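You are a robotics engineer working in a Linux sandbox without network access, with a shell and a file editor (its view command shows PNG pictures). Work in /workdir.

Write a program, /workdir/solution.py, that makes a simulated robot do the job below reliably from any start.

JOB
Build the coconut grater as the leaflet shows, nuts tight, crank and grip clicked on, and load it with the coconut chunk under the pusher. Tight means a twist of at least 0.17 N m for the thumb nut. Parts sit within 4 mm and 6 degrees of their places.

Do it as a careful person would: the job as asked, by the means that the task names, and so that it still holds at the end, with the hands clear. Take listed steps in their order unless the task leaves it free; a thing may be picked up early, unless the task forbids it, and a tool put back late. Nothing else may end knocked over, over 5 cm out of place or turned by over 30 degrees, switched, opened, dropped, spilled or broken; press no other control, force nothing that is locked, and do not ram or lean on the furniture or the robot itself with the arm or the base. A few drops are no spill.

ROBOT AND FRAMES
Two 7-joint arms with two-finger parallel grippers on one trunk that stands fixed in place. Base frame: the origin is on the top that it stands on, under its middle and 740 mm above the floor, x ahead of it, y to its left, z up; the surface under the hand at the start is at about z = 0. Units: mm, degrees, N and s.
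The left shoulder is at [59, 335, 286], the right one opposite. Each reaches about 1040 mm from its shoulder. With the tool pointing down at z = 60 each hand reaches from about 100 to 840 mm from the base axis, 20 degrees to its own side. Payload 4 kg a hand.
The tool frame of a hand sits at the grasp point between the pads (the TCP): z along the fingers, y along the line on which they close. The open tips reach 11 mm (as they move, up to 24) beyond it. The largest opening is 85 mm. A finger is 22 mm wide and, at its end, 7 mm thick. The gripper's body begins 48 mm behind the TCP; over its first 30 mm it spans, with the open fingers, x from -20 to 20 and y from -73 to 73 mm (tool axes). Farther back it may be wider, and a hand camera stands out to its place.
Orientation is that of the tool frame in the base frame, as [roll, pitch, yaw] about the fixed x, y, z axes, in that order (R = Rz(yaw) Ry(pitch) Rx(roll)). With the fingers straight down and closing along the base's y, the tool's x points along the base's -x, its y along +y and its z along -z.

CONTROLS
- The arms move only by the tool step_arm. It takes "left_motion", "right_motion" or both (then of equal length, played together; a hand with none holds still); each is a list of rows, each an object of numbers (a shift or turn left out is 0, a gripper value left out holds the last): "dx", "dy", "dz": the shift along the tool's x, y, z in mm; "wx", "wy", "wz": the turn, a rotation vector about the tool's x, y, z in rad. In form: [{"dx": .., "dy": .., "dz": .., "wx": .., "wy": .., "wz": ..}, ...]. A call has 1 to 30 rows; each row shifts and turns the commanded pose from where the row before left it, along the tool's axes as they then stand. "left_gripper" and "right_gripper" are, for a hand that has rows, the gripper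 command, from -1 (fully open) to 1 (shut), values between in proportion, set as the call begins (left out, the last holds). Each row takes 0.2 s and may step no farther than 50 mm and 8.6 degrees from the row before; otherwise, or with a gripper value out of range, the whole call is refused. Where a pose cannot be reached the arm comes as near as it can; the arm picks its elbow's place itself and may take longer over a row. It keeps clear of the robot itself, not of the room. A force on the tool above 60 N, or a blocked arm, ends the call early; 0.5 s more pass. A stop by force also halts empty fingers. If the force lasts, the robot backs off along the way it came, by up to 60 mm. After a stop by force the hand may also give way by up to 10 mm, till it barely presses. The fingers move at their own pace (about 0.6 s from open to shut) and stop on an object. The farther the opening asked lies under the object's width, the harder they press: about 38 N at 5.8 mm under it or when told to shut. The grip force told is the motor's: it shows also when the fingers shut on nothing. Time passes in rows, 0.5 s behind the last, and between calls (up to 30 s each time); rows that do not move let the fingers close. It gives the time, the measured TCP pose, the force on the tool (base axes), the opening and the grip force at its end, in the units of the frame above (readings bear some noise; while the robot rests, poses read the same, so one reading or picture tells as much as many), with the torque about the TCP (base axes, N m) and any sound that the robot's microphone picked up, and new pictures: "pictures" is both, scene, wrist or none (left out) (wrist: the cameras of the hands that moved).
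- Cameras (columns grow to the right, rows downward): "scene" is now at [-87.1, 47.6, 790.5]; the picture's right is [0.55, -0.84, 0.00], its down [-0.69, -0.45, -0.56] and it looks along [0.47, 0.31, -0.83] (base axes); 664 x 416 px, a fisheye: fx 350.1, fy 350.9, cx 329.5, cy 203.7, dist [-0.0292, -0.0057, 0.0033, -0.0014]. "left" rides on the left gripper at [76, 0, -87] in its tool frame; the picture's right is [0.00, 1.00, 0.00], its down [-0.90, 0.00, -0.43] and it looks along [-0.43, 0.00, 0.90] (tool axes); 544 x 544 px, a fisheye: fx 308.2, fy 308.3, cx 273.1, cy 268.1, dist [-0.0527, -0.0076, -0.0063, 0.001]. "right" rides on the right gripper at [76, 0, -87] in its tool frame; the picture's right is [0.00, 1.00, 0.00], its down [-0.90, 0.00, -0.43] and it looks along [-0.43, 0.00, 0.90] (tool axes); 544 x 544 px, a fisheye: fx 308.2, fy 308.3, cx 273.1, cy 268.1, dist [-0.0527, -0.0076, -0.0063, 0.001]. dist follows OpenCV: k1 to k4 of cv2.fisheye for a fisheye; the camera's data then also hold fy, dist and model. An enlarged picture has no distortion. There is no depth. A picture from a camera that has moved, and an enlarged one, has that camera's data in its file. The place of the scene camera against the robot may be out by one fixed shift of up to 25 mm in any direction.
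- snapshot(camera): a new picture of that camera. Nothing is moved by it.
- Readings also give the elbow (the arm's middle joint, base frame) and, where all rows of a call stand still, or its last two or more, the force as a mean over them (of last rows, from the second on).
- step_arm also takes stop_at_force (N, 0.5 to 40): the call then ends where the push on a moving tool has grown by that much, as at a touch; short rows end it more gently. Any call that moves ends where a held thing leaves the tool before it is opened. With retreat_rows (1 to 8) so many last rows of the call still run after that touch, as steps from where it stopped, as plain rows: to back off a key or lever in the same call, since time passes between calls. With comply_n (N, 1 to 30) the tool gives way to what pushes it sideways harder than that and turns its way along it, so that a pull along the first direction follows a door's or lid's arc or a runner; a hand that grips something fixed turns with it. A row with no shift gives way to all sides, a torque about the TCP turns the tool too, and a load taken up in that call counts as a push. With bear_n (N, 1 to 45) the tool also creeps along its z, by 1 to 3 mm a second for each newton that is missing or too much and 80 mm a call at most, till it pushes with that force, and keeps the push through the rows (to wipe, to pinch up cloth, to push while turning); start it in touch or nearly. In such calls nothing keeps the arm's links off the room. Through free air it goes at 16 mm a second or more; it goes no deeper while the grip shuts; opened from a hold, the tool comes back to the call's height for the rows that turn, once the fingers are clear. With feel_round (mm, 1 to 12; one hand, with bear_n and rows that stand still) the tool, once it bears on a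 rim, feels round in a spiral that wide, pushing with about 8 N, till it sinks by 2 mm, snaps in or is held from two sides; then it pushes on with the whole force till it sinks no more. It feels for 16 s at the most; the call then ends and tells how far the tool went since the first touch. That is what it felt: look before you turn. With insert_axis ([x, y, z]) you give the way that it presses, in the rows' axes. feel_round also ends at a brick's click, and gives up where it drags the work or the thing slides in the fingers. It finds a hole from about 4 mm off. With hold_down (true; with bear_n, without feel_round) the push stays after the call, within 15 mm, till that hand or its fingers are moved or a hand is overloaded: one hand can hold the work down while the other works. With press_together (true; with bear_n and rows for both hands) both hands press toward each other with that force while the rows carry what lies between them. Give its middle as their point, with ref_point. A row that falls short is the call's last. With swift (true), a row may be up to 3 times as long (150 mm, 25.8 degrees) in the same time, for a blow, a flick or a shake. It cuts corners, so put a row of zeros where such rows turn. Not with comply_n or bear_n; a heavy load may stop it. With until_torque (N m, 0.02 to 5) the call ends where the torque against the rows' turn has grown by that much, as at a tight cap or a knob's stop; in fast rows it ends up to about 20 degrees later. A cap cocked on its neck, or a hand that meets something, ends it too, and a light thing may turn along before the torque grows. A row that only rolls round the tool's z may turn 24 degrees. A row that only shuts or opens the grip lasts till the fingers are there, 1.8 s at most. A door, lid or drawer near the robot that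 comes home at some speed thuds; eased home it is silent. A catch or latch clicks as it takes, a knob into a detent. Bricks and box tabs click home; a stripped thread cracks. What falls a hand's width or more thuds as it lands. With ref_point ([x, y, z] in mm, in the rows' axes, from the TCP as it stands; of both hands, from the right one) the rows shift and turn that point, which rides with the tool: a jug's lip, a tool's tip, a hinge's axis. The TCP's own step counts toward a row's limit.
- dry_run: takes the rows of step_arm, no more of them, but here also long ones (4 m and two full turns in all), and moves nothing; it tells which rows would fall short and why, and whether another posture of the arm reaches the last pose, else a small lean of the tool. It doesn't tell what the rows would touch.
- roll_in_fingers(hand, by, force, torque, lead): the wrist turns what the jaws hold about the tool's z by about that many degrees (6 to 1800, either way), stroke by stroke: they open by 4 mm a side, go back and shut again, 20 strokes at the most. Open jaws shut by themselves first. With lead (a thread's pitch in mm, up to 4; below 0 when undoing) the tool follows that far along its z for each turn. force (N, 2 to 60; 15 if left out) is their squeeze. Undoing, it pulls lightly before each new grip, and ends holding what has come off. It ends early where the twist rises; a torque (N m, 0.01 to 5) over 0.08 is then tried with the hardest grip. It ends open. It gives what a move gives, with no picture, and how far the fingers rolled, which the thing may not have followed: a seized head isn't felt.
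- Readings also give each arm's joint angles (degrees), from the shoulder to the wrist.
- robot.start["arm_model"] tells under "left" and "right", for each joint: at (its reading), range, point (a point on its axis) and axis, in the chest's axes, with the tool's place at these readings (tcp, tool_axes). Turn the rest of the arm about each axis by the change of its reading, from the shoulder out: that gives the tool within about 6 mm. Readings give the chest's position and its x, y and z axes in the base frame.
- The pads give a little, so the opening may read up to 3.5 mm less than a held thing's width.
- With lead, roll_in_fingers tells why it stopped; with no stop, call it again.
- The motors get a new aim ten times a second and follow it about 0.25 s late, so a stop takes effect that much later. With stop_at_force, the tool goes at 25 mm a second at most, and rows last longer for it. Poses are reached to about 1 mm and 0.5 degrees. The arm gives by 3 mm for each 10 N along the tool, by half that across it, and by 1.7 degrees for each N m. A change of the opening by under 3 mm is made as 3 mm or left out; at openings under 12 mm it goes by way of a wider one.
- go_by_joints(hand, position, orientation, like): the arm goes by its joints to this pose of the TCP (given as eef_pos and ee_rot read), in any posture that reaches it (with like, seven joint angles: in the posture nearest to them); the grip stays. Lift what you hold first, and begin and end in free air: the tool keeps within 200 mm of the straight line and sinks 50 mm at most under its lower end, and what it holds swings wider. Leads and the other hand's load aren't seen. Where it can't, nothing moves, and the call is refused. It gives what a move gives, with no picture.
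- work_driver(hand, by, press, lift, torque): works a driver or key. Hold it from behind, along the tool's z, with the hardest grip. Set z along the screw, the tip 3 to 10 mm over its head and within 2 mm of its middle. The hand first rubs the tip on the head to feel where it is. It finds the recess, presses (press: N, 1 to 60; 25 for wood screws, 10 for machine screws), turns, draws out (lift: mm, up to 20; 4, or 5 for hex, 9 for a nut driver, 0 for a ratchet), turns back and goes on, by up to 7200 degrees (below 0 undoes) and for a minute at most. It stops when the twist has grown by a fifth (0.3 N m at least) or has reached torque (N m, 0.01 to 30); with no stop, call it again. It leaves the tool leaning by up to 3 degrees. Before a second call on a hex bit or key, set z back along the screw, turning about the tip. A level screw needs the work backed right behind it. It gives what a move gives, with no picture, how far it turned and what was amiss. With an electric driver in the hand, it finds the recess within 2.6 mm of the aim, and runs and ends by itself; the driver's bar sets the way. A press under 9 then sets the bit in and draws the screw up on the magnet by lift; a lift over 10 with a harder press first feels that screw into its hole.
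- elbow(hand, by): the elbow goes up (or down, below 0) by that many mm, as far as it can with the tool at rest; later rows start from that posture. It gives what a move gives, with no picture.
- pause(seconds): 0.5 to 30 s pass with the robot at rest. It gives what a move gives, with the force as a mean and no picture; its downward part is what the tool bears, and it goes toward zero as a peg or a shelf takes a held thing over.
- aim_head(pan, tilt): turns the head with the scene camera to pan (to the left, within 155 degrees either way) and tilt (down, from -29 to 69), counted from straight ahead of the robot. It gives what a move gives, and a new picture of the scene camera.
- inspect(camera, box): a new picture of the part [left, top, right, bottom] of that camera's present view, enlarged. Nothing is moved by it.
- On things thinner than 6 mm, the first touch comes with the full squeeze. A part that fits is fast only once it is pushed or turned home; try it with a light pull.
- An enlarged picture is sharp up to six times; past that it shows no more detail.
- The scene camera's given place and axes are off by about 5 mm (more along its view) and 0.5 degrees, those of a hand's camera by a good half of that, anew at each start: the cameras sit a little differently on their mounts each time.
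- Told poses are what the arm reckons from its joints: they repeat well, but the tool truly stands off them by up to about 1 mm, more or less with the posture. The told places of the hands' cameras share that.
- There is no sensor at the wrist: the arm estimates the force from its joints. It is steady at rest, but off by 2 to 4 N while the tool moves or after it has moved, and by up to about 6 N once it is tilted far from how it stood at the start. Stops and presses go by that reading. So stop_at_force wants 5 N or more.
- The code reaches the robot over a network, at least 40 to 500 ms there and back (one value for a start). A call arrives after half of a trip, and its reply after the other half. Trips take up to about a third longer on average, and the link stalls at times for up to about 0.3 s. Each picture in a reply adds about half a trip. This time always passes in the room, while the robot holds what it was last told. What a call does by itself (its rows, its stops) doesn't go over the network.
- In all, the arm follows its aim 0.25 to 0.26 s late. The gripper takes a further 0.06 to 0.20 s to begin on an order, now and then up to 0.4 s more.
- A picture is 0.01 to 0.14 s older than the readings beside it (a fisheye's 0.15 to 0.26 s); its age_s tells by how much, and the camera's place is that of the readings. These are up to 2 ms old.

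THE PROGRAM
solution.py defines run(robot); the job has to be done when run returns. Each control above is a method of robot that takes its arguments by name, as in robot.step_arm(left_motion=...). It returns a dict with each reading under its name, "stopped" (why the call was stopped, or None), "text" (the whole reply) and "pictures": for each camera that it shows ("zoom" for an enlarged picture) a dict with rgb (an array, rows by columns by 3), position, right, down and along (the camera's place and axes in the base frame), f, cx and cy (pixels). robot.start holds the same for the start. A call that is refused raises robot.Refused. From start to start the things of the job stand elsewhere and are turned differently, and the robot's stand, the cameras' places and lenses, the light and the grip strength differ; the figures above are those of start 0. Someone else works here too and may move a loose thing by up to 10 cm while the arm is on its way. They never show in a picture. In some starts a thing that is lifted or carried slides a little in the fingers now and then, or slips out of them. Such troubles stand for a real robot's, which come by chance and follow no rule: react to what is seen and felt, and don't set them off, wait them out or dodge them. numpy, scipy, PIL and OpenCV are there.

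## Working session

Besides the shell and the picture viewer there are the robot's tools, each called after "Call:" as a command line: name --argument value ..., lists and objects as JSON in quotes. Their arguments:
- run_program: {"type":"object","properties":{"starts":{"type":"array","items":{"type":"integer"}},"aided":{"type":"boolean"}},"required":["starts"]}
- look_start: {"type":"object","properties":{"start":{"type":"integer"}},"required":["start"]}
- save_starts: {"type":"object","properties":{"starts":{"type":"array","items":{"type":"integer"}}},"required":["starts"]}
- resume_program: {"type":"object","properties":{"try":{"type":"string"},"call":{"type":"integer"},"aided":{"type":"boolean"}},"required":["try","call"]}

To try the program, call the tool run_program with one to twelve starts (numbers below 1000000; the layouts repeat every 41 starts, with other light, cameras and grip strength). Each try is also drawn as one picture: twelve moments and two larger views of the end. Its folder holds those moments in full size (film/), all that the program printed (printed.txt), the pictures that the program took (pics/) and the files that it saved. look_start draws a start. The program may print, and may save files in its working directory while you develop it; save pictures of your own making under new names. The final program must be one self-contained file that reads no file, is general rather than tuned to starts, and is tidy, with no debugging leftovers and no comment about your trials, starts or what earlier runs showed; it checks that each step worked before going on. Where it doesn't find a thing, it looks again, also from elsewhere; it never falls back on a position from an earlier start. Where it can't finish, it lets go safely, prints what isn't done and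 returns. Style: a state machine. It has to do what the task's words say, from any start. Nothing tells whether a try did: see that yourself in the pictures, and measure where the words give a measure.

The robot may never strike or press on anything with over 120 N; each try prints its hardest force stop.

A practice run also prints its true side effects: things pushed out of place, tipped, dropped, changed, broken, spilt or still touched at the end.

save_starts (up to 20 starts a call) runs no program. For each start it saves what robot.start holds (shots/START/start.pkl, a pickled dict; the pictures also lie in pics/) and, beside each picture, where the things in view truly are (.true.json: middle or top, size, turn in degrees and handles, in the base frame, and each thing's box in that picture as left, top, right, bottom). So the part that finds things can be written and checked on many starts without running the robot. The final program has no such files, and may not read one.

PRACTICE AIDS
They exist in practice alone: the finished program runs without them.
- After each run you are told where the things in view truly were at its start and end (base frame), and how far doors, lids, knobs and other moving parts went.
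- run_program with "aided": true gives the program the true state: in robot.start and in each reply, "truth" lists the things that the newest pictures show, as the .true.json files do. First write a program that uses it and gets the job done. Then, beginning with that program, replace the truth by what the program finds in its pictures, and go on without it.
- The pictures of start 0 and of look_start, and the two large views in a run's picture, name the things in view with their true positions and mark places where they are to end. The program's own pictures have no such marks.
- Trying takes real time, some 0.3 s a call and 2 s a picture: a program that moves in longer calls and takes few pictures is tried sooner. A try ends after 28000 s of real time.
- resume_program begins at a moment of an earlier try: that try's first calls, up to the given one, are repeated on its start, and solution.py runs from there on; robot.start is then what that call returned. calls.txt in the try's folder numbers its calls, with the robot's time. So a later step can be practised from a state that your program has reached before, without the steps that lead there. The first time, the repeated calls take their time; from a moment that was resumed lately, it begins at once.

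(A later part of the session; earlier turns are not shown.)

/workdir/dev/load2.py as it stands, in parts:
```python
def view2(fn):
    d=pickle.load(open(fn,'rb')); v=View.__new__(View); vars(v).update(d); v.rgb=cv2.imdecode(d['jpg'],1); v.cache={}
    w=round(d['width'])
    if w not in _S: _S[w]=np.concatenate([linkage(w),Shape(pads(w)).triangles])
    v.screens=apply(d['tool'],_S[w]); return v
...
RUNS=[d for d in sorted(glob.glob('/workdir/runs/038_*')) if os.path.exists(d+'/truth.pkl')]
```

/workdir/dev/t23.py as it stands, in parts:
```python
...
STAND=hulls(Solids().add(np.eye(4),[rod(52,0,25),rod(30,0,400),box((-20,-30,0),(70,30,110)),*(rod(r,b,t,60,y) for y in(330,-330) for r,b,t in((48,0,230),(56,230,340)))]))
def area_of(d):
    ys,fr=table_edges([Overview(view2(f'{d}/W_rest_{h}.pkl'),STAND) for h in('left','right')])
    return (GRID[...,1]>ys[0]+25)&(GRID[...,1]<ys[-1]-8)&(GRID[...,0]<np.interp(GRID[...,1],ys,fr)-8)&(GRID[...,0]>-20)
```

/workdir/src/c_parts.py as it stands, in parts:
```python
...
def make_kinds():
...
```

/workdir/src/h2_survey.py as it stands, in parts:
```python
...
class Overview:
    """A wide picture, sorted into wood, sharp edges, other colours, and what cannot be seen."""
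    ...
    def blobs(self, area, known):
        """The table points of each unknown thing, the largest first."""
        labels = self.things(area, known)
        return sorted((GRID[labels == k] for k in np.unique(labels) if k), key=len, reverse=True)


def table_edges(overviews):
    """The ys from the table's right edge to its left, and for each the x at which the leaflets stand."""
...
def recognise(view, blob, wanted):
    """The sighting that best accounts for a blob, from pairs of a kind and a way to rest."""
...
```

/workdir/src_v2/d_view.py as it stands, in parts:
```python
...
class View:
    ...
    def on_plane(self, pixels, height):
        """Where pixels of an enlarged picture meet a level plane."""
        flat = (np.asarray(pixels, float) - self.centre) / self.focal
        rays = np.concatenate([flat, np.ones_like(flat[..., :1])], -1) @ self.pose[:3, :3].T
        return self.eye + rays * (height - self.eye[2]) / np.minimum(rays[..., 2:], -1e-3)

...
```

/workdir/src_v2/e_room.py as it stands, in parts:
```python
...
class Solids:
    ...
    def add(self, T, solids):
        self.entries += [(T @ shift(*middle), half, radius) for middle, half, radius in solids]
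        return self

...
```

```bash
cd /workdir; cat src/k_job.py dev/hook.py dev/build.py; cat dev/layouts.py
```

```text
# ----------------------------------------------------------------------------
# The job, as a state machine.
# ----------------------------------------------------------------------------

class State(Enum):
    SURVEY = auto()
    CHOOSE = auto()
    APPROACH = auto()
    GRASP = auto()
    CARRY = auto()
    ALIGN = auto()
    INSERT = auto()
    RELEASE = auto()
    VERIFY = auto()
    FINISH = auto()
    DONE = auto()


def corners(part, T=None):
    return apply(part.pose if T is None else T, part.kind.shape.corners)


class Job:
    def __init__(self, robot):
        self.link = Link(robot)
        self.arms = [Arm(self.link, side) for side in ('left', 'right')]
        self.scene = Scene()
        self.part = self.plan = self.held = None

    def run(self, state=State.SURVEY):
        while state is not State.DONE:
            state = getattr(self, state.name.lower())()

    @property
    def arm(self):
        return self.plan.arm

    def other(self, arm):
        return self.arms[arm is self.arms[0]]

    def obstacles(self, arm):
        other = self.other(arm)
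        carried = self.part if self.held is not None else None
        return self.scene.around(carried) + self.scene.built(carried) + arm_solids(other, other.joints)

    def travel(self, arm, joints):
        """Takes the arm to a posture, if there is a way."""
        way = route(arm, arm.joints, joints, self.obstacles(arm))
        return way is not None and all(arm.go(posture) for posture in way)

    def park(self, arm):
        if not arm.resting and not self.travel(arm, arm.rest):
            raise Mishap(f'the {arm.side} arm finds no way to its rest')

    def sight(self, view, part, spread):
        """Refines the pose of a part that stands still; tells how well it matches the picture."""
        found, score = locate([self.scene.screened(view, part)], part.kind.shape, part.pose, spread)
        if score > 0.45:
            part.pose = found
        return score

    def choose(self):
        self.part = next((part for part in self.scene.parts if not part.fitted), None)
        return State.FINISH if self.part is None else State.APPROACH

    def approach(self):
        part = self.part
        for plan in fetch_plans(self.scene, part, self.arms):
            self.park(self.other(plan.arm))
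            if self.travel(plan.arm, plan.joints):
                self.plan = plan
                part.pose = part.pose @ plan.turned
                return State.GRASP
        raise Mishap(f'no way to reach the {part.kind.label}')

    def grasp(self):
        part, arm, grasp = self.part, self.arm, self.plan.grasp
        arm.set_jaws(grasp.opening)
        upright = part.kind.turned and abs(part.pose[2, 2]) > 0.9
        self.sight(arm.look(corners(part)), part, (3, 3, 0.6, 0, 0, 0 if upright else 5))
        tool = part.pose @ grasp.tool
        arm.glide(tool @ shift(0, 0, -48))
        if arm.feel(tool, 10):
            raise Mishap('the fingers met something')
        arm.set_jaws(0)
        self.held = inverse(arm.tool) @ part.pose
        arm.load = cover(part.kind.solids, self.held)
        arm.glide(lifted(arm.aim))
        return State.CARRY

    def carry(self):
        arm = self.arm
        for plan in fit_plans(self.scene, self.part, arm, self.plan.grasp, self.held, self.obstacles(arm)):
            if self.travel(arm, plan.joints):
                self.plan = plan
                return State.ALIGN
        raise Mishap(f'no way to carry the {self.part.kind.label}')

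    def align(self):
        part, arm = self.part, self.arm
        part.pose = arm.tool @ self.held
        near = [*corners(part), *corners(part, part.target), *corners(part.host)]
        view = arm.look(near)
        pinch = arm.tool @ shift(0, 0, tip_reach(arm.width) - 8)
        part.pose, _ = locate([self.scene.screened(view, part)], part.kind.shape, part.pose, (1.5, 0.7, 0.8, 1, 2, 1), pinch)
        self.held = inverse(arm.tool) @ part.pose
        self.sight(view, part.host, (1.5, 1.5, 0.6, 0.3, 0.3, 1))
        return State.INSERT

    def insert(self):
        part, arm = self.part, self.arm
        home = part.target @ self.plan.turned @ inverse(self.held)
        arm.glide(moved(home, -part.inward * (part.travel + LEAD_IN)))
        arm.feel(moved(home, part.inward * 2), 10, 3.5)
        return State.RELEASE

    def release(self):
        part, arm = self.part, self.arm
        part.pose = arm.tool @ self.held
        arm.aim, tool = arm.aim, arm.tool
        arm.follow([tool] * 2)
        arm.set_jaws(self.plan.grasp.opening)
        self.held, arm.load = None, np.zeros((0, 4))
        arm.glide(tool @ LOOK)
        return State.VERIFY

    def verify(self):
        part, arm = self.part, self.arm
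        part.pose = part.target
        self.sight(arm.look(corners(part)), part, (2, 2, 2, 1, 1, 0 if part.kind.turned else 2))
        part.fitted = True
        return State.CHOOSE

    def finish(self):
        for arm in self.arms:
            self.park(arm)
        return State.DONE


def run(robot):
    Job(robot).run()

# ================= dev hook =================
import pickle, base64, traceback, time as _time, zlib
from PIL import Image
np.set_printoptions(precision=1,suppress=True,linewidth=200)
DEV=dict(calls=0,pics=0,link=None,log=[],verbose=True)
def P(*a): print('[%d %.0fs]'%(DEV['calls'],DEV['link'].readings['time']),*a)
def show(T):
    return '%s rpy%s'%(T[:3,3].round(1),Rotation.from_matrix(T[:3,:3]).as_euler('xyz',degrees=True).round(1))
def delta(A,B):
    return 'd%s r%s'%((B[:3,3]-A[:3,3]).round(1),np.degrees(Rotation.from_matrix(B[:3,:3]@A[:3,:3].T).as_rotvec()).round(1))
_call=Link.call
def call(self,control,**a):
    t0=self.readings['time']; q0={h:np.array(self.readings[h+'_joint angles']) for h in('left','right')}
    try: r=_call(self,control,**a)
    except Exception as e:
        P('REFUSED',control,e); raise
    DEV['calls']+=1
    if control=='go_by_joints':
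        h=a['hand']; q=np.array(r[h+'_joint angles'])
        if DEV['verbose'] or r['stopped'] or abs(q-a['like']).max()>4: P('  go',h,'dq %.0f'%abs(q-q0[h]).max(),'t %.1f'%(r['time']-t0),'off %.1f'%abs(q-a['like']).max(),q.round(),r['stopped'] or '')
    elif control=='step_arm':
        for h in('left','right'):
          if h+'_motion' in a:
            extra=[l for l in r['text'].split('\n') if not l.startswith(('time','left_','right_','chest','head','left joints','right joints'))]
            if extra or r['stopped'] or (DEV['verbose'] and (len(a)>1)):
                P('  step',h,len(a[h+'_motion']),{k:round(v,2) if isinstance(v,float) else v for k,v in a.items() if 'motion' not in k},'pos',r[h+'_eef_pos'],'F',r[h+'_wrist_force'],'w',r[h+'_grip_width'],r[h+'_grip_force'],extra)
    elif control not in('inspect','snapshot','aim_head'):
        h=a.get('hand','left')
        P('  ',control,a,'pos',r[h+'_eef_pos'],r[h+'_ee_rot'],'F',r[h+'_wrist_force'],'w',r[h+'_grip_width'],[l for l in r['text'].split('\n') if not l.startswith(('time','left_','right_','chest','head','left joints','right joints'))])
    return r
Link.call=call
def overlay(view,items):
    im=view.rgb.copy()
    for shape,T,col in items:
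        p,_,s=shape.outline(apply(inverse(T),view.eye),700); w=apply(T,p); w=w[unhidden(w,view.eye,view.screens)]
        for u in view.project(w):
            if 0<=u[0]<im.shape[1]-1 and 0<=u[1]<im.shape[0]-1: im[int(round(u[1])),int(round(u[0]))]=col
    return im
_locate=locate
def locate(views,shape,guess,spread,frame=None,**k):
    T,s=_locate(views,shape,guess,spread,frame,**k)
    job=DEV.get('job'); name=next((p.kind.label for p in job.scene.parts if p.kind.shape is shape),'other').split()[-1]
    if not DEV.get('quiet'):
        DEV['pics']+=1
        P('  locate',name,'%.2f'%s,delta(guess,T),'#%d'%DEV['pics'])
        Image.fromarray(overlay(views[0],[(shape,T,(0,0,255))])).save('L%03d_%s.jpg'%(DEV['pics'],name),quality=88)
    return T,s
def save_state(job,state):
    parts=job.scene.parts
    d=dict(state=state.name,calls=DEV['calls'],parts=[{k:v for k,v in vars(p).items() if k in('pose','fitted','rest','tries')} for p in parts],
        furniture=job.scene.furniture.entries,clutter=job.scene.clutter.entries,
        arms=[{k:v for k,v in vars(a).items() if k in('aim','mount','load','camera')} for a in job.arms],held=job.held,
        part=job.part and parts.index(job.part),
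        plan=job.plan and (job.arms.index(job.plan.arm),vars(job.plan.grasp),job.plan.turned,job.plan.joints))
    pickle.dump(d,open('state_%04d.pkl'%DEV['calls'],'wb'))
def load_state(job,d):
    parts=job.scene.parts
    for p,v in zip(parts,d['parts']): vars(p).update(v)
    for a,v in zip(job.arms,d['arms']): vars(a).update(v)
    job.scene.furniture=Solids(d['furniture']); job.scene.clutter=Solids(d['clutter']); job.held=d['held']
    job.part=None if d['part'] is None else parts[d['part']]
    if d['plan']: job.plan=Plan(job.arms[d['plan'][0]],Grasp(**d['plan'][1]),d['plan'][2],d['plan'][3],0)
    DEV['calls']=d['calls']
    return State[d['state']]
def wrap_states(cls):
    for st in State:
        n=st.name.lower()
        if hasattr(cls,n):
            def make(f,st):
                def g(self):
                    save_state(self,st); P(st.name,self.part.kind.label if self.part else '')
                    if DEV.get('stop') and DEV['stop'](self,st): return State.DONE
                    return f(self)
                return g
            setattr(cls,n,make(getattr(cls,n),st))
class Resumed:
    def __init__(s,robot,first):
        s.__dict__['r']=robot; s.__dict__['start']={**first,**robot.start,'pictures':first['pictures']}
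    def __getattr__(s,n): return getattr(s.r,n)
def run(robot):
    cls=globals().get('DevJob',Job); wrap_states(cls)
    blob=globals().get('BLOB') and pickle.loads(zlib.decompress(base64.b64decode(BLOB)))
    if blob: robot=Resumed(robot,blob['first'])
    else:
        first=dict(robot.start); first['pictures']={k:{**v,'rgb':np.zeros_like(v['rgb'])} for k,v in first['pictures'].items()}; first.pop('truth',None)
        pickle.dump(first,open('first.pkl','wb'))
    job=cls(robot); DEV['job']=job; DEV['link']=job.link
    if blob: pickle.dump(blob['first'],open('first.pkl','wb'))
    t=_time.process_time()
    try:
        if blob:
            st=load_state(job,blob['state'])
            if hasattr(job,'resumed'): st=job.resumed(st) or st
            job.run(st)
        else: job.run()
    except Exception: print(traceback.format_exc()[-1500:])
    P('end; cpu %.0f s'%(_time.process_time()-t))
"""build.py [exp.py] [run:call]  -> solution.py ; no args = final program"""
import sys,glob,pickle,base64,zlib
src=''.join(open(f).read() for f in sorted(glob.glob('/workdir/src/*.py')))
args=sys.argv[1:]
if args:
    src+=open('/workdir/dev/hook.py').read()
    for a in args:
        if a.endswith('.py'): src+='\n'+open('/workdir/dev/'+a).read()
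        elif ':' in a:
            r,c=a.split(':'); d=glob.glob(f'/workdir/runs/{int(r):03d}_*')[0]
            blob=dict(first=pickle.load(open(d+'/first.pkl','rb')),state=pickle.load(open(f'{d}/state_{int(c):04d}.pkl','rb')))
            print(d,blob['state']['state'],blob['state']['part'])
            src+='\nBLOB=%r\n'%base64.b64encode(zlib.compress(pickle.dumps(blob))).decode()
compile(src,'solution.py','exec')
open('/workdir/solution.py','w').write(src); print(len(src.split('\n')),'lines')
# offline: scenes from the saved truth
exec(open('/workdir/dev/truth.py').read())
NAMES={'green grater base':[0],'white catch bowl':[1],'square post':[2],'lock pin':[3],'drum cradle':[4],'grater drum':[5],'feed hood':[6],'thumb nut':[7,8],'grater crank':[9],'crank grip':[10],'coconut chunk':[11],'wooden pusher':[12]}
def true_pose(kind,i,t):
    T=turn(Z,t['yaw']-(90 if i==10 else 0))@kind.rests[0]
    c=apply(T,kind.shape.middle); return shift(t['centre'][0]-c[0],t['centre'][1]-c[1],0)@T
def layout(s,things=None):
    sc=Scene(); things=things or start_truth(s); free={k:list(v) for k,v in NAMES.items()}; sc.clutter=Solids(); other=[]
    for t in things:
        if t['name'] in free:
            if free[t['name']]:
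                i=free[t['name']].pop(0); sc.parts[i].pose=true_pose(sc.parts[i].kind,i,t)
        elif 'leaflet' not in t['name'] and 'card' not in t['name']: other.append(t)
    off={'brass top nut':(0,0),'rusty cone':(70,0),'scrap tin':(-120,-35)}
    t=next(t for t in other if t['name'] in off); nx,ny=np.array(t['centre'][:2])-off[t['name']]
    dev_room(sc,nx,ny); return sc,other,(nx,ny)
```

```bash
cd /workdir; cat dev/e8.py dev/e16.py dev/e17.py dev/e21.py dev/common.py dev/util.py
```

```text
def tr(job,*names):
    return [(t['name'][-4:],t.get('centre'),t.get('yaw'),t.get('tilt')) for t in job.link.readings.get('truth',[]) if any(n in t['name'] for n in names) and t['centre'][2]>20]
class DevJob(Job):
    def resumed(self,st):
        DEV["verbose"]=False; DEV["calls"]=233
        arm=self.arm; eye=self.other(arm); arm.aim=arm.tool; eye.aim=eye.tool
        self.held=None; arm.load=np.zeros((0,4)); self.part.pose=self.part.target; self.part.fitted=True
        arm.glide(arm.aim@turn(Z,7)); arm.glide(arm.aim@LOOK)
        self.park(eye)
        return State.CHOOSE
    def insert(self):
        part, arm = self.part, self.arm
        if part.fastening!='screws': return super().insert()
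        home=part.target@self.plan.turned@inverse(self.held)
        at=lambda a,h:moved(home@turn(Z,a),h*Z)
        arm.glide(at(-30,part.travel+LEAD_IN))
        arm.feel(at(-30,2),7,2.5); h=arm.tool[2,3]-home[2,3]; P('h',h)
        if h>8: raise Mishap('missed')
        h-=1.5
        arm.follow([at(a,h) for a in (-30,-30,-20,-10,0,10,20,30)])
        stops=0
        for k in range(55):
            arm.follow([at(a,h) for a in(30,10,-10,-30)] if not stops else [arm.aim]+between(arm.aim,at(-30,h),(1/3,2/3,1)),32)
            if k<34: arm.follow([at(a,h) for a in(-30,-10,10,30)],21.5); continue
            if stops==2:
                arm.follow([at(a,h) for a in(-30,-20,-10,0,10,20,30)],0); break
            st=arm.follow([at(a,h) for a in(-30,-20,-10,0,10,20,30)],0,until_torque=0.22)
            stops=stops+1 if st else 0
            self.link.call('snapshot',camera=arm.side)
            P(k,bool(st),'a %.1f'%np.degrees(to_twist(inverse(home)@arm.tool)[5]),tr(self,'thumb','hood'))
        self.link.call('snapshot',camera=arm.side); P(tr(self,'thumb','hood','base'))
        arm.follow([arm.aim]+between(arm.aim,at(0,h),(1/2,1)),32)
        return State.RELEASE
DEV['stop']=lambda job,st: job.part is job.scene.parts[9] and st is State.INSERT
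DEV['stop']=lambda job,st: job.part is job.scene.parts[11] and st is State.APPROACH
class DevJob(Job):
    def resumed(self,st):
        DEV['verbose']=False; DEV['calls']=391
        part,arm=self.part,self.arm; arm.aim=arm.tool
        self.held,arm.load=None,np.zeros((0,4))
        drum=part.host
        T=drum.pose@part.seat
        down=min(range(360),key=lambda a:(T@turn(Z,a))[2,0]); part.pose=T@turn(Z,down)
        v=snap(arm,'crank',corners(part))
        part.pose,s=locate([self.scene.screened(v,part)],part.kind.shape,part.pose,(1.5,1.5,2,1,1,6),part.pose)
        part.fitted=True
        return State.CHOOSE
    def approach(self):
        part = self.part
        for plan in fetch_plans(self.scene, part, self.arms):
            if plan.arm.side!='right': continue
            self.park(self.other(plan.arm))
            if self.travel(plan.arm, plan.joints):
                self.plan = plan; part.pose = part.pose @ plan.turned
                return State.GRASP
        raise Mishap('no way')
    def insert(self):
        part,arm=self.part,self.arm; helper=self.other(arm); hood=self.scene.parts[6]
        if arm.width<10: raise Mishap('empty')
        home=part.target@self.plan.turned@inverse(self.held); way=part.inward
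        ideal=self.scene.parts[0].pose@self.scene.parts[2].seat@self.scene.parts[4].seat@hood.seat
        P('hood',show(hood.pose),show(ideal))
        G=[g for g in grasps((0,0,62),-Z,Y,41.5,14,(30,-30),spare=20)]
        tools=[ideal@g.tool for g in G]; tools=[T for T in tools if T[:3,2]@ideal[:3,0]>0]
        paths=np.array([[T@LOOK,T] for T in tools]); sol=self.scene.around(part)+arm_solids(arm,arm.joints)
        ps=postures(helper,paths,np.zeros(len(paths)),sol); P(ps.price)
        k=ps.price.argmin(); T=tools[ps.path[k]]; P(show(T))
        if not self.travel(helper,ps.first[k]): raise Mishap('no way')
        helper.set_jaws(62); snap(helper,'chute',corners(hood))
        helper.glide(T@shift(0,0,-45)); P(helper.feel(T,10)); helper.set_jaws(0); note(self,'gripped','adle','hood','base')
        def n(name):
            r=self.link.call('snapshot',camera='scene')
            P(name,'depth %.1f'%((arm.tool[:3,3]-home[:3,3])@way),arm.force,helper.force,helper.tool[:3,3],tr(self,'crank','adle','base'))
        n('held')
        for d in (3,6,8): helper.follow([moved(T,-d*Z)]*3); n('press')
        v=snap(arm,'hover',[*corners(part),*corners(part.host)])
        arm.glide(moved(home,-way*(part.travel+LEAD_IN))); n('before'); snap(arm,'before')
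        arm.feel(moved(home,way*3),8,3.5); n('felt'); snap(arm,'felt')
        a=arm.aim
        for k in range(1,12):
            arm.follow([moved(a,way*2.5*k)]*3); t=self.link.readings['text']; n(k)
            if 'snap' in t or np.linalg.norm(arm.force)>36: break
        snap(arm,'on')
        arm.follow(paced(arm.aim,home,4)+[home]*2); n('relaxed')
        arm.set_jaws(36); self.held,arm.load=None,np.zeros((0,4)); arm.glide(home@LOOK)
        helper.follow([T]*3); helper.set_jaws(62); helper.glide(T@LOOK); n('free')
        return State.VERIFY
class DevJob(Job):
    def resumed(self,st):
        DEV['verbose']=False
        if self.part is self.scene.parts[11]:
            h=self.scene.parts[6]; h.pose=self.scene.parts[0].pose@self.scene.parts[2].seat@self.scene.parts[4].seat@h.seat
    def insert(self):
        part,arm=self.part,self.arm
        if arm.width<10: raise Mishap('empty')
        home=part.target@self.plan.turned@inverse(self.held); way=part.inward
        arm.glide(moved(home,-way*(part.travel+LEAD_IN))); snap(arm,'before')
        if part.fastening=='drops': P(arm.feel(moved(home,-way*DROP),8,3.5))
        else: P(arm.feel(moved(home,way*2),8,3.5))
        P('depth %.1f'%((arm.tool[:3,3]-home[:3,3])@way),arm.width); snap(arm,'in')
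        return State.RELEASE
    def verify(self):
        st=super().verify(); snap(self.arm,'after',corners(self.part.host)); P(tr(self,'chunk','pusher','hood')); note(self,'x','chunk','pusher','hood'); return st
def vantages(arm, target, distance, slants):
    ways = [Z] + [apply(turn(level(a), tilt), Z) for tilt in (15, 30, 45, 58) for a in range(0, 360, 30)]
    tools = [tool_pose(target + distance * way, -way, level(roll)) @ turn(X, -19) @ inverse(arm.camera) for way in ways for roll in range(0, 360, 45)]
    return np.array(tools), np.repeat([(min(angle_between(way, s) for s in slants) / 15) ** 2 for way in ways], 8)
def dump(name,v):
    d={k:x for k,x in vars(v).items() if k not in('cache','screens','rgb')}; d['jpg']=cv2.imencode('.png',v.rgb)[1]; d['tool']=DEV['arm'].tool; d['width']=DEV['arm'].width; d['joints']=[a.joints for a in DEV['job'].arms]
    pickle.dump(d,open(name+'.pkl','wb'))
NAMES={'green grater base':[0],'white catch bowl':[1],'square post':[2],'lock pin':[3],'drum cradle':[4],'grater drum':[5],'feed hood':[6],'thumb nut':[7,8],'grater crank':[9],'crank grip':[10],'coconut chunk':[11],'wooden pusher':[12]}
class DevJob(Job):
    def see(self,arms,target,distance,slants):
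        opts=[]
        for arm in arms:
            o=self.other(arm); sol=self.scene.around()+self.scene.built()+arm_solids(o,o.rest)
            tools,prices=vantages(arm,target,distance,slants)
            paths=np.stack([tools,tools],1)
            prices=prices+crowding(room_for(paths,arm.spheres(),sol),25)
            ps=postures(arm,paths[:,:1],prices,sol,200); tot=ps.price+effort(arm.joints[None],ps.first)[0]+(0 if o.resting else 1)
            opts+=[(tot[i],arm,ps.first[i]) for i in np.argsort(tot)[:3]]
        for t,arm,q in sorted(opts,key=lambda o:o[0]):
            self.park(self.other(arm))
            if self.travel(arm,q): DEV['arm']=arm; P(arm.side,'%.1f'%t,target.round()); return arm
        P('cannot')
    def survey(self):
        DEV['verbose']=False; DEV['quiet']=True
        truth={}
        def grab():
            for t in self.link.readings.get('truth',[]): truth[t['name'],tuple(t['centre'])]=t
        grab()
        self.scene.furnish(450,-420,490); self.scene.clutter.add(np.eye(4),[box((0,-900,0),(700,900,170))])
        for a in self.arms: self.park(a)
        for a in self.arms:
            DEV['arm']=a
            P(a.calibrate(),to_twist(a.mount)[:3])
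            dump('W_rest_'+a.side,View(self.link.call('snapshot',camera=a.side)['pictures'][a.side],a.mount)); grab()
        nx,ny=next(t['centre'][:2] for t in truth.values() if t['name']=='brass top nut')
        dev_room(self.scene,nx,ny); self.scene.clutter.add(np.eye(4),[box((0,-300,0),(700,700,105))])
        left,right,front=ny+717,ny-320,nx+215
        ys=np.linspace(left-150,right+150,4); xs=(30+(front-30)*0.25,30+(front-30)*0.75)
        n=0
        for k,(x,y) in enumerate([(xs[(i+j)%2],y) for j,y in enumerate(ys) for i in (0,1)]):
            target=np.array([x,y,20.]); arm=self.see(self.arms,target,470,[Z])
            if not arm: continue
            dump('W%d'%k,View(self.link.call('snapshot',camera=arm.side)['pictures'][arm.side],arm.mount)); grab()
            for t in list(truth.values()):
                if np.linalg.norm(t['centre'][:2]-target[:2])<215 and max(t['size'])<200:
                    r=max(t['size'])/2+18; c=t['centre']+np.random.uniform(-5,5,3)
                    dump('Z%02d_%s'%(n,t['name'].split()[-1]),arm.look(c+np.array([(a*r,b*r,0) for a,b in((1,0),(-1,0),(0,1),(0,-1))]))); n+=1
        for name,slants in(('feed hood',[(1,0,.9),(-1,0,.9)]),('square post',[(a,b,1.3) for a in(1,-1) for b in(1,-1)]),('drum cradle',[(-1,0,1.5),(1,0,1.5)])):
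            t=next(t for t in truth.values() if t['name']==name); c=np.array(t['centre'])
            arm=self.see(self.arms,c,330,apply(turn(Z,t['yaw']),slants))
            if arm: r=max(t['size'])/2+8; dump('T_'+name.split()[-1],arm.look(c+r*np.concatenate([np.eye(3),-np.eye(3)])))
        pickle.dump(list(truth.values()),open('truth.pkl','wb'))
        return State.DONE
def tr(job,*names):
    return [(t['name'][-4:],t.get('centre'),t.get('yaw'),t.get('tilt')) for t in job.link.readings.get('truth',[]) if any(n in t['name'] for n in names) and t['centre'][2]>20]
def snap(arm,name,pts=None,cam=None):
    v=arm.look(apply(arm.tool,[(-15,-25,0),(15,25,0),(0,0,70),(20,0,60)]) if pts is None else pts); Image.fromarray(v.rgb).save('S%03d_%s.jpg'%(DEV['calls'],name),quality=90)
    pickle.dump({k:x for k,x in vars(v).items() if k!='cache'},open('V%03d_%s.pkl'%(DEV['calls'],name),'wb')); return v
def note(job,name,*names):
    job.link.call('snapshot',camera='scene'); P(name,tr(job,*names))
def camera_at(arm,eye,target,up=Z):
    a=unit(np.subtract(target,eye)); d=unit(-(up-a*(a@up))); C=pose(eye,np.column_stack([np.cross(d,a),d,a]))
    return C@inverse(arm.camera)
def reach(job,arm,tools):
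    paths=np.array([[T] for T in tools]); sol=job.obstacles(arm)
    c=room_for(np.concatenate([paths,paths],1),arm.spheres(),sol)
    ps=postures(arm,paths,crowding(c,20),sol)
    tot=ps.price+effort(arm.joints[None],ps.first)[0]
    for k in np.argsort(tot)[:4]:
        if job.travel(arm,ps.first[k]): return True
    P('cannot reach'); return False
```

```bash
cd /workdir; cat dev/fake.py dev/t23.py dev/load.py dev/load2.py dev/truth.py dev/t17.py; ls dev; ls shots | head -50
```

```text
# offline helpers: a scene from start 0's fitted poses, arms without a robot
class FakeRobot:
    class Refused(Exception): pass
    def __init__(s,start): s.start=start
def start0_poses(sc):
    P=sc.parts; k=lambda i:P[i].kind
    up=lambda x,y,a=0:shift(x,y,0)@turn(Z,a)
    poses=[up(435,200.1,-91.1),up(436.9,444.1),up(529.1,353,112.4),up(160.3,171)@k(3).rests[0]@turn(Y,180),up(294.7,297.4,20.1),up(387.5,-48.5),up(261.2,448,122.9),
      up(367.3,56.3),up(304,-87),up(257,7.3,54.3)@k(9).rests[0],up(208.9,-0.2,-66)@k(10).rests[0],up(530.7,202.7,-72),up(465.2,1,170.9)]
    for p,T in zip(P,poses): p.pose=T
def dev_room(sc,nx,ny):
    sc.furnish(ny+722,ny-322,nx+215)
    sc.clutter=Solids().add(shift(nx,ny),[box((-42,-172,0),(82,-48,162)),rod(14,0,22),rod(17,0,53,70,0),box((-172,-87,0),(-68,17,23)),rod(17,0,55,-110,-180),box((-45,-255,0),(55,-215,40))])
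exec(open('/workdir/dev/load.py').read()); exec(open('/workdir/dev/load2.py').read()); exec(open('/workdir/dev/fake.py').read()); exec(open('/workdir/dev/layouts.py').read())
def hulls(solids): 
    out=[]
    for T,h,r in solids.entries:
        out.append(apply(T,[(r*math.cos(a),r*math.sin(a),z) for a in np.linspace(0,6.28,12) for z in(-h[2],h[2])] if r else [h*np.array(c) for c in np.array(np.meshgrid(*[(-1,1)]*3)).reshape(3,-1).T]))
    return out
STAND=hulls(Solids().add(np.eye(4),[rod(52,0,25),rod(30,0,400),box((-20,-30,0),(70,30,110)),*(rod(r,b,t,60,y) for y in(330,-330) for r,b,t in((48,0,230),(56,230,340)))]))
def area_of(d):
    ys,fr=table_edges([Overview(view2(f'{d}/W_rest_{h}.pkl'),STAND) for h in('left','right')])
    return (GRID[...,1]>ys[0]+25)&(GRID[...,1]<ys[-1]-8)&(GRID[...,0]<np.interp(GRID[...,1],ys,fr)-8)&(GRID[...,0]>-20)
import glob,pickle,json,time,sys,os
for f in sorted(glob.glob('/workdir/src/*.py')): exec(compile(open(f).read(),f,'exec'))
from PIL import Image
np.set_printoptions(precision=2,suppress=True,linewidth=200)
def overlay(view,items,up=1,col=(0,0,255)):
    im=cv2.resize(view.rgb,None,fx=up,fy=up,interpolation=cv2.INTER_CUBIC)
    for shape,T in items:
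        p,_,s=shape.outline(apply(inverse(T),view.eye),900); w=apply(T,p); w=w[unhidden(w,view.eye,view.screens)]
        for u in (view.project(w)+0.5)*up-0.5:
            if 0<=u[0]<im.shape[1]-1 and 0<=u[1]<im.shape[0]-1: im[int(round(u[1])),int(round(u[0]))]=col
    return im
def sheet(ims,fn,cols=4,size=544):
    ims=[cv2.resize(i,(size,size),interpolation=cv2.INTER_AREA) if i.shape[:2]!=(size,size) else i for i in ims]
    while len(ims)%cols: ims.append(ims[0]*0)
    Image.fromarray(np.vstack([np.hstack(ims[i:i+cols]) for i in range(0,len(ims),cols)])).save(fn)
def loadview(fn):
    v=View.__new__(View); vars(v).update(pickle.load(open(fn,'rb'))); v.cache={}; return v
def show(T):
    return '%s rpy%s'%(T[:3,3].round(1),Rotation.from_matrix(T[:3,:3]).as_euler('xyz',degrees=True).round(1))
def rpy(p,a): return pose(p,Rotation.from_euler('xyz',a,degrees=True).as_matrix())
def view2(fn):
    d=pickle.load(open(fn,'rb')); v=View.__new__(View); vars(v).update(d); v.rgb=cv2.imdecode(d['jpg'],1); v.cache={}
    w=round(d['width'])
    if w not in _S: _S[w]=np.concatenate([linkage(w),Shape(pads(w)).triangles])
    v.screens=apply(d['tool'],_S[w]); return v
_S={}
RUNS=[d for d in sorted(glob.glob('/workdir/runs/038_*')) if os.path.exists(d+'/truth.pkl')]
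import json,glob
def start_truth(s):
    out={}
    for c in('scene','left','right'):
        for t in json.load(open(f'/workdir/shots/{s}/pics/000_{c}.true.json'))['things']:
            out[(t['name'],tuple(t['centre']))]=t
    return list(out.values())
exec(open('/workdir/dev/load.py').read()); exec(open('/workdir/dev/fake.py').read()); exec(open('/workdir/dev/layouts.py').read())
for s in map(int,sys.argv[1:]):
    link=Link(FakeRobot(pickle.load(open(f'shots/{s}/start.pkl','rb')))); arms=[Arm(link,'left'),Arm(link,'right')]
    sc,_,_=layout(s)
    for a in arms: link.readings[a.side+'_joint angles']=np.degrees(a.rest)
    out=[]; t=time.time()
    for p in sc.parts[1:]:
        plans=fetch_plans(sc,p,arms)
        if plans: out.append('%s%4.1f'%(plans[0].arm.side[0],plans[0].price))
        else:
            g=p.kind.grasps
            a=np.isfinite(gathered([fetch_choices(sc,p,x) for x in g],g)[2]).any(); b=np.isfinite(gathered([fit_choices(sc,p,x,inverse(x.tool)) for x in g],g)[2]).any()
            out.append(' -%d%d-'%(a,b))
        p.pose=p.target
        if p.kind.label=='crank': p.pose=min((p.target@T for T in about_z(24)),key=lambda T:T[2,0])
        p.fitted=True
    print('%2d'%s,' '.join(out),'%.0fs'%(time.time()-t),flush=True)
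base.py
build.py
common.py
dims.pkl
dims.py
dims2.pkl
e1.py
e10.py
e11.py
e12.py
e13.py
e14.py
e15.py
e16.py
e17.py
e2.py
e20.py
e21.py
e3.py
e4.py
e5.py
e6.py
e7.py
e8.py
e9.py
fake.py
fit2.py
fitdims.py
fitfinger.py
hook.py
kin.py
layouts.py
load.py
load2.py
ortho.py
sheet.py
t1.py
t10.py
t11.py
t12.py
t13.py
t14.py
t15.py
t16.py
t17.py
t18.py
t19.py
t2.py
t20.py
t21.py
t22.py
t23.py
t24.py
t25.py
t26.py
t27.py
t28.py
t3.py
t4.py
t5.py
t6.py
t7.py
t8.py
t9.py
truth.py
util.py
0
1
10
11
12
13
14
15
16
17
18
19
2
20
21
22
23
24
25
26
27
28
3
4
5
6
7
8
9
```

View /workdir/start0/pics/000_scene.png

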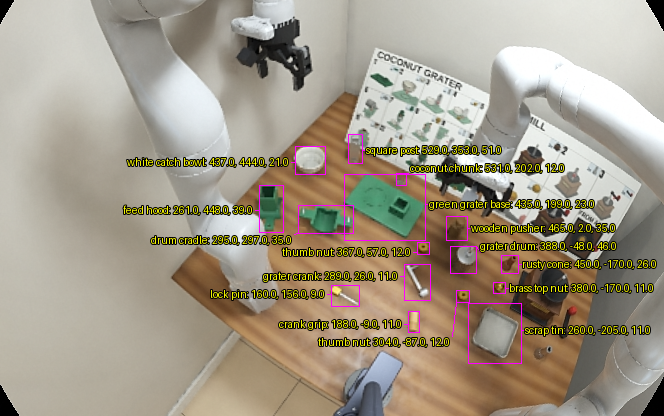

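```bash
cd /workdir; grep -h -i "heard" runs/*/printed.txt | sed 's/.*\(\[.heard[^]]*\]\).*/\1/' | cut -c1-260 | sort | uniq -c | sort -rn | head -8; grep -h "roll_in_fingers" runs/*/printed.txt | cut -c1-600 | tail -3; grep -h "stop_at_force" runs/007*/printed.txt runs/027*/printed.txt | cut -c1-330 | head -14
```

```text
      2 ['heard: snap']
      1 [112 243s]    roll_in_fingers {'hand': 'left', 'by': 60, 'force': 15, 'lead': 1.0, 'torque': 0.2} time: 242.8 | left_eef_pos: [378.5, 159.9, 202.3] | left_ee_rot: [179.9, 0.1, -60.9] | left_wrist_force: [0.6, 1.6, -1.2] | left_mean force: [0.58, 1.64, -0.81] |
      1 ['heard: thud']
[231 468s]    roll_in_fingers {'hand': 'left', 'by': 58, 'torque': 0.26, 'lead': 1, 'force': 15} pos [377.9, 163.9, 197.0] [180.0, -0.5, 5.1] F [-0.9, 0.6, 1.6] w 37.5 ['fingers rolled: 11.0', 'strokes: 2', 'stopped: the twist at the wrist rose to the torque asked for']
[234 483s]    roll_in_fingers {'hand': 'left', 'by': 58, 'torque': 0.26, 'lead': 1, 'force': 15} pos [378.6, 164.0, 196.8] [-179.8, -0.6, 4.9] F [-2.0, 2.1, 0.0] w 37.3 ['fingers rolled: 11.0', 'strokes: 2', 'stopped: the twist at the wrist rose to the torque asked for']
[237 497s]    roll_in_fingers {'hand': 'left', 'by': 58, 'torque': 0.26, 'lead': 1, 'force': 15} pos [378.6, 164.5, 197.0] [-179.8, -0.6, 4.3] F [-1.5, 2.2, 0.8] w 37.3 ['fingers rolled: 11.0', 'strokes: 2', 'stopped: the twist at the wrist rose to the torque asked for']
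[9 26s]   step left 10 {'stop_at_force': 10} pos [436.2, 401.3, 49.3] F [-0.2, 1.3, 0.3] w 22.1 0.0 ["left joints allow a turn about the tool's z of: [240.0, -240.0]"]
[15 42s]   step left 5 {'stop_at_force': 10} pos [457.7, 269.0, 65.1] F [-3.1, 0.3, 5.2] w 5.5 36.3 ["left joints allow a turn about the tool's z of: [360.0, -80.0]"]
[24 56s]   step left 10 {'stop_at_force': 10} pos [530.1, 352.2, 87.2] F [-2.4, 1.7, 1.2] w 42.1 0.1 ["left joints allow a turn about the tool's z of: [340.0, -120.0]"]
[30 67s]   step left 12 {'stop_at_force': 10} pos [434.0, 157.4, 106.4] F [0.4, -1.4, -0.6] w 28.1 37.5 ["left joints allow a turn about the tool's z of: [350.0, -120.0]", "stopped in row 12 (left hand): the force on the tool changed by as much as was asked; the commanded pose now lies on the row's line, as far along as the tool
[40 89s]   step right 10 {'stop_at_force': 10} pos [161.1, 183.4, 25.9] F [0.0, 0.3, -1.2] w 32.0 0.1 ["right joints allow a turn about the tool's z of: [170.0, -210.0]"]
[47 109s]   step right 18 {'stop_at_force': 10} pos [400.9, 160.4, 47.2] F [-0.6, -2.0, -1.2] w 0.0 29.2 ["right joints allow a turn about the tool's z of: [340.0, -80.0]"]
[57 130s]   step left 10 {'stop_at_force': 10} pos [292.6, 301.7, 35.3] F [0.4, -0.5, 1.7] w 72.9 0.0 ["left joints allow a turn about the tool's z of: [200.0, -310.0]"]
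[63 144s]   step left 8 {'stop_at_force': 10} pos [438.2, 159.9, 135.9] F [1.0, 2.0, 1.9] w 55.9 37.4 ["left joints allow a turn about the tool's z of: [90.0, -360.0]", "stopped in row 8 (left hand): the force on the tool changed by as much as was asked; the commanded pose now lies on the row's line, as far along as the tool got
[72 159s]   step left 10 {'stop_at_force': 10} pos [393.7, -40.3, 91.5] F [-3.0, -0.2, 0.4] w 32.4 0.1 ["left joints allow a turn about the tool's z of: [120.0, -330.0]"]
[79 179s]   step left 11 {'stop_at_force': 10} pos [430.6, 102.2, 161.0] F [1.4, 2.2, 6.1] w 12.0 37.5 ["left joints allow a turn about the tool's z of: [180.0, -280.0]"]
[89 195s]   step left 10 {'stop_at_force': 10} pos [263.0, 443.6, 73.8] F [0.9, 0.8, 2.4] w 55.7 0.0 ["left joints allow a turn about the tool's z of: [210.0, -340.0]"]
[95 210s]   step left 11 {'stop_at_force': 10} pos [434.2, 164.9, 224.3] F [-1.2, 0.5, 2.0] w 42.1 37.1 ["left joints allow a turn about the tool's z of: [250.0, -140.0]"]
[105 227s]   step left 10 {'stop_at_force': 10} pos [366.4, 57.1, 34.0] F [0.0, 0.7, -0.9] w 38.4 0.0 ["left joints allow a turn about the tool's z of: [280.0, -190.0]"]
[249 530s]   step left 8 {'stop_at_force': 7} pos [489.3, 155.2, 198.9] F [-2.4, 2.0, 0.2] w 23.9 38.2 ["stopped in row 8 (left hand): the force on the tool changed by as much as was asked; the commanded pose now lies on the row's line, as far along as the tool got"]
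```

```bash
cd /workdir; cat > dev/t30.py <<'E'
exec(open('/workdir/dev/t23.py').read())
kinds=make_kinds(); wanted=[(k,r) for k in kinds.values() for r in k.rests[:k.usual]]
for d in RUNS[int(sys.argv[1]):int(sys.argv[2])]:
    truth=pickle.load(open(d+'/truth.pkl','rb')); nx,ny=next(t['centre'][:2] for t in truth if t['name']=='brass top nut')
    ys,fr=table_edges([Overview(view2(f'{d}/W_rest_{h}.pkl'),STAND) for h in('left','right')])
    print(d[-8:],'right %.0f left %.0f'%(ys[0]-(ny-320),ys[-1]-(ny+717)),(fr[::60]-nx).round())
    area=area_of(d); W=[view2(f) for f in sorted(glob.glob(d+'/W?.pkl'))]; B={}; out=[]; done=set()
    for f in sorted(glob.glob(d+'/Z*.pkl')):
        name=f.split('_')[-1][:-4]; v=view2(f); k=int(np.argmin([np.linalg.norm(w.eye-v.eye) for w in W]))
        if k not in B: B[k]=Overview(W[k],STAND).blobs(area,[])
        c=v.on_plane(v.size/2,12); tt=min((t for t in truth if t['name'].endswith(name)),key=lambda t:np.linalg.norm(t['centre']-c))
        key=tuple(tt['centre'])
        if key in done: continue
        done.add(key)
        if not B[k]: continue
        blob=min(B[k],key=lambda b:np.linalg.norm(b-c,axis=1).min()); t=time.time(); s=recognise(v,blob,wanted)
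        out.append('%s>%s %.2f e%.0f %.0fs'%(tt['name'][-9:].split()[-1] if 'top' not in tt['name'] else 'TOP',s.kind.label.split()[-1],s.merit,np.linalg.norm((s.middle-tt['centre'])[:2]),time.time()-t) if s else name+'>-')
    print(' | '.join(out),flush=True)
E
export OMP_NUM_THREADS=1; (timeout 550 python3 dev/t30.py 0 3 > /tmp/a.txt 2>&1 &) ; timeout 550 python3 dev/t30.py 3 6 > /tmp/b.txt 2>&1; sleep 5; cat /tmp/a.txt /tmp/b.txt
```

```text
8_start1 right 2 left -3 [210. 207. 207. 210. 207. 207.]
bowl>bowl 1.04 e1 7s | post>post 1.16 e1 3s | cradle>cradle 1.08 e1 7s | chunk>chunk 0.99 e2 1s | grip>grip 1.09 e0 1s | base>base 1.20 e1 18s | drum>drum 1.02 e1 4s | hood>hood 1.30 e1 9s | pin>pin 0.96 e1 2s | nut>nut 1.07 e2 1s | pusher>pusher 0.99 e1 1s | TOP>nut 0.79 e7 1s | tin>crank 0.53 e35 8s | nut>nut 1.10 e2 1s | crank>crank 0.96 e1 2s | cone>chunk 0.52 e3 1s | mill>crank 0.80 e45 16s | crank>pin 0.52 e12 3s | cone>nut 0.59 e3 3s
_start12 right 0 left -11 [208. 208. 208. 208. 205. 205.]
post>post 1.10 e1 3s | pin>pin 0.97 e2 2s | hood>hood 1.15 e1 5s | bowl>bowl 0.99 e2 9s | cradle>cradle 1.09 e1 11s | base>base 1.12 e1 18s | chunk>chunk 1.08 e1 1s | pusher>pusher 1.00 e1 2s | nut>nut 0.98 e1 1s | crank>crank 0.80 e2 3s | drum>drum 0.86 e1 4s | nut>nut 0.99 e2 1s | grip>grip 1.04 e2 1s | tin>crank 0.56 e35 8s | TOP>nut 0.71 e5 1s | cone>chunk 0.48 e2 1s | mill>crank 0.61 e47 15s | crank>grip 0.53 e17 3s | cone>nut 0.50 e6 3s
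_start19 right 2 left -6 [207. 207. 207. 207. 204. 204.]
cradle>cradle 1.03 e5 10s | hood>hood 1.14 e5 4s | chunk>chunk 1.06 e5 1s | nut>nut 1.09 e4 1s | bowl>bowl 1.02 e1 6s | post>post 1.05 e0 4s | nut>nut 0.94 e1 1s | base>base 1.21 e1 18s | drum>drum 0.99 e1 4s | pin>pin 1.08 e2 2s | pusher>pusher 0.99 e2 1s | crank>crank 0.68 e2 3s | grip>grip 1.05 e1 1s | TOP>nut 0.73 e6 1s | tin>crank 0.61 e34 8s | cone>chunk 0.48 e3 1s | mill>crank 0.82 e42 15s | crank>grip 0.52 e19 3s | cone>nut 0.57 e4 3s
_start21 right 8 left -6 [216. 216. 213. 213. 207. 207.]
cradle>cradle 1.01 e6 8s | drum>drum 1.07 e4 5s | hood>hood 0.99 e4 7s | chunk>grip 0.25 e96 1s | base>base 0.95 e4 19s | bowl>bowl 0.93 e3 7s | post>post 1.00 e3 2s | nut>nut 0.82 e5 1s | crank>crank 0.68 e3 3s | grip>grip 0.83 e5 1s | pin>pin 1.17 e1 2s | pusher>pusher 0.96 e2 1s | nut>nut 1.12 e2 1s | TOP>nut 0.77 e4 1s | tin>crank 0.60 e31 8s | cone>chunk 0.53 e6 1s | mill>crank 0.81 e43 16s | crank>grip 0.57 e21 3s | cone>nut 0.57 e3 2s
_start22 right 7 left -4 [208. 208. 208. 202. 199. 199.]
cradle>cradle 1.07 e2 9s | hood>hood 1.05 e3 5s | base>base 1.13 e1 19s | bowl>bowl 1.13 e1 8s | post>bowl 1.27 e92 6s | chunk>chunk 1.10 e2 1s | drum>drum 1.02 e1 4s | nut>nut 0.79 e1 1s | nut>nut 0.98 e1 1s | crank>crank 0.88 e1 3s | pin>pin 1.00 e2 2s | grip>grip 1.18 e2 1s | tin>crank 0.57 e35 9s | pusher>pusher 1.00 e2 1s | cone>nut 0.45 e2 1s | TOP>nut 0.68 e4 1s | mill>crank 0.70 e45 15s | crank>pin 0.53 e8 4s | cone>nut 0.45 e7 3s
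```

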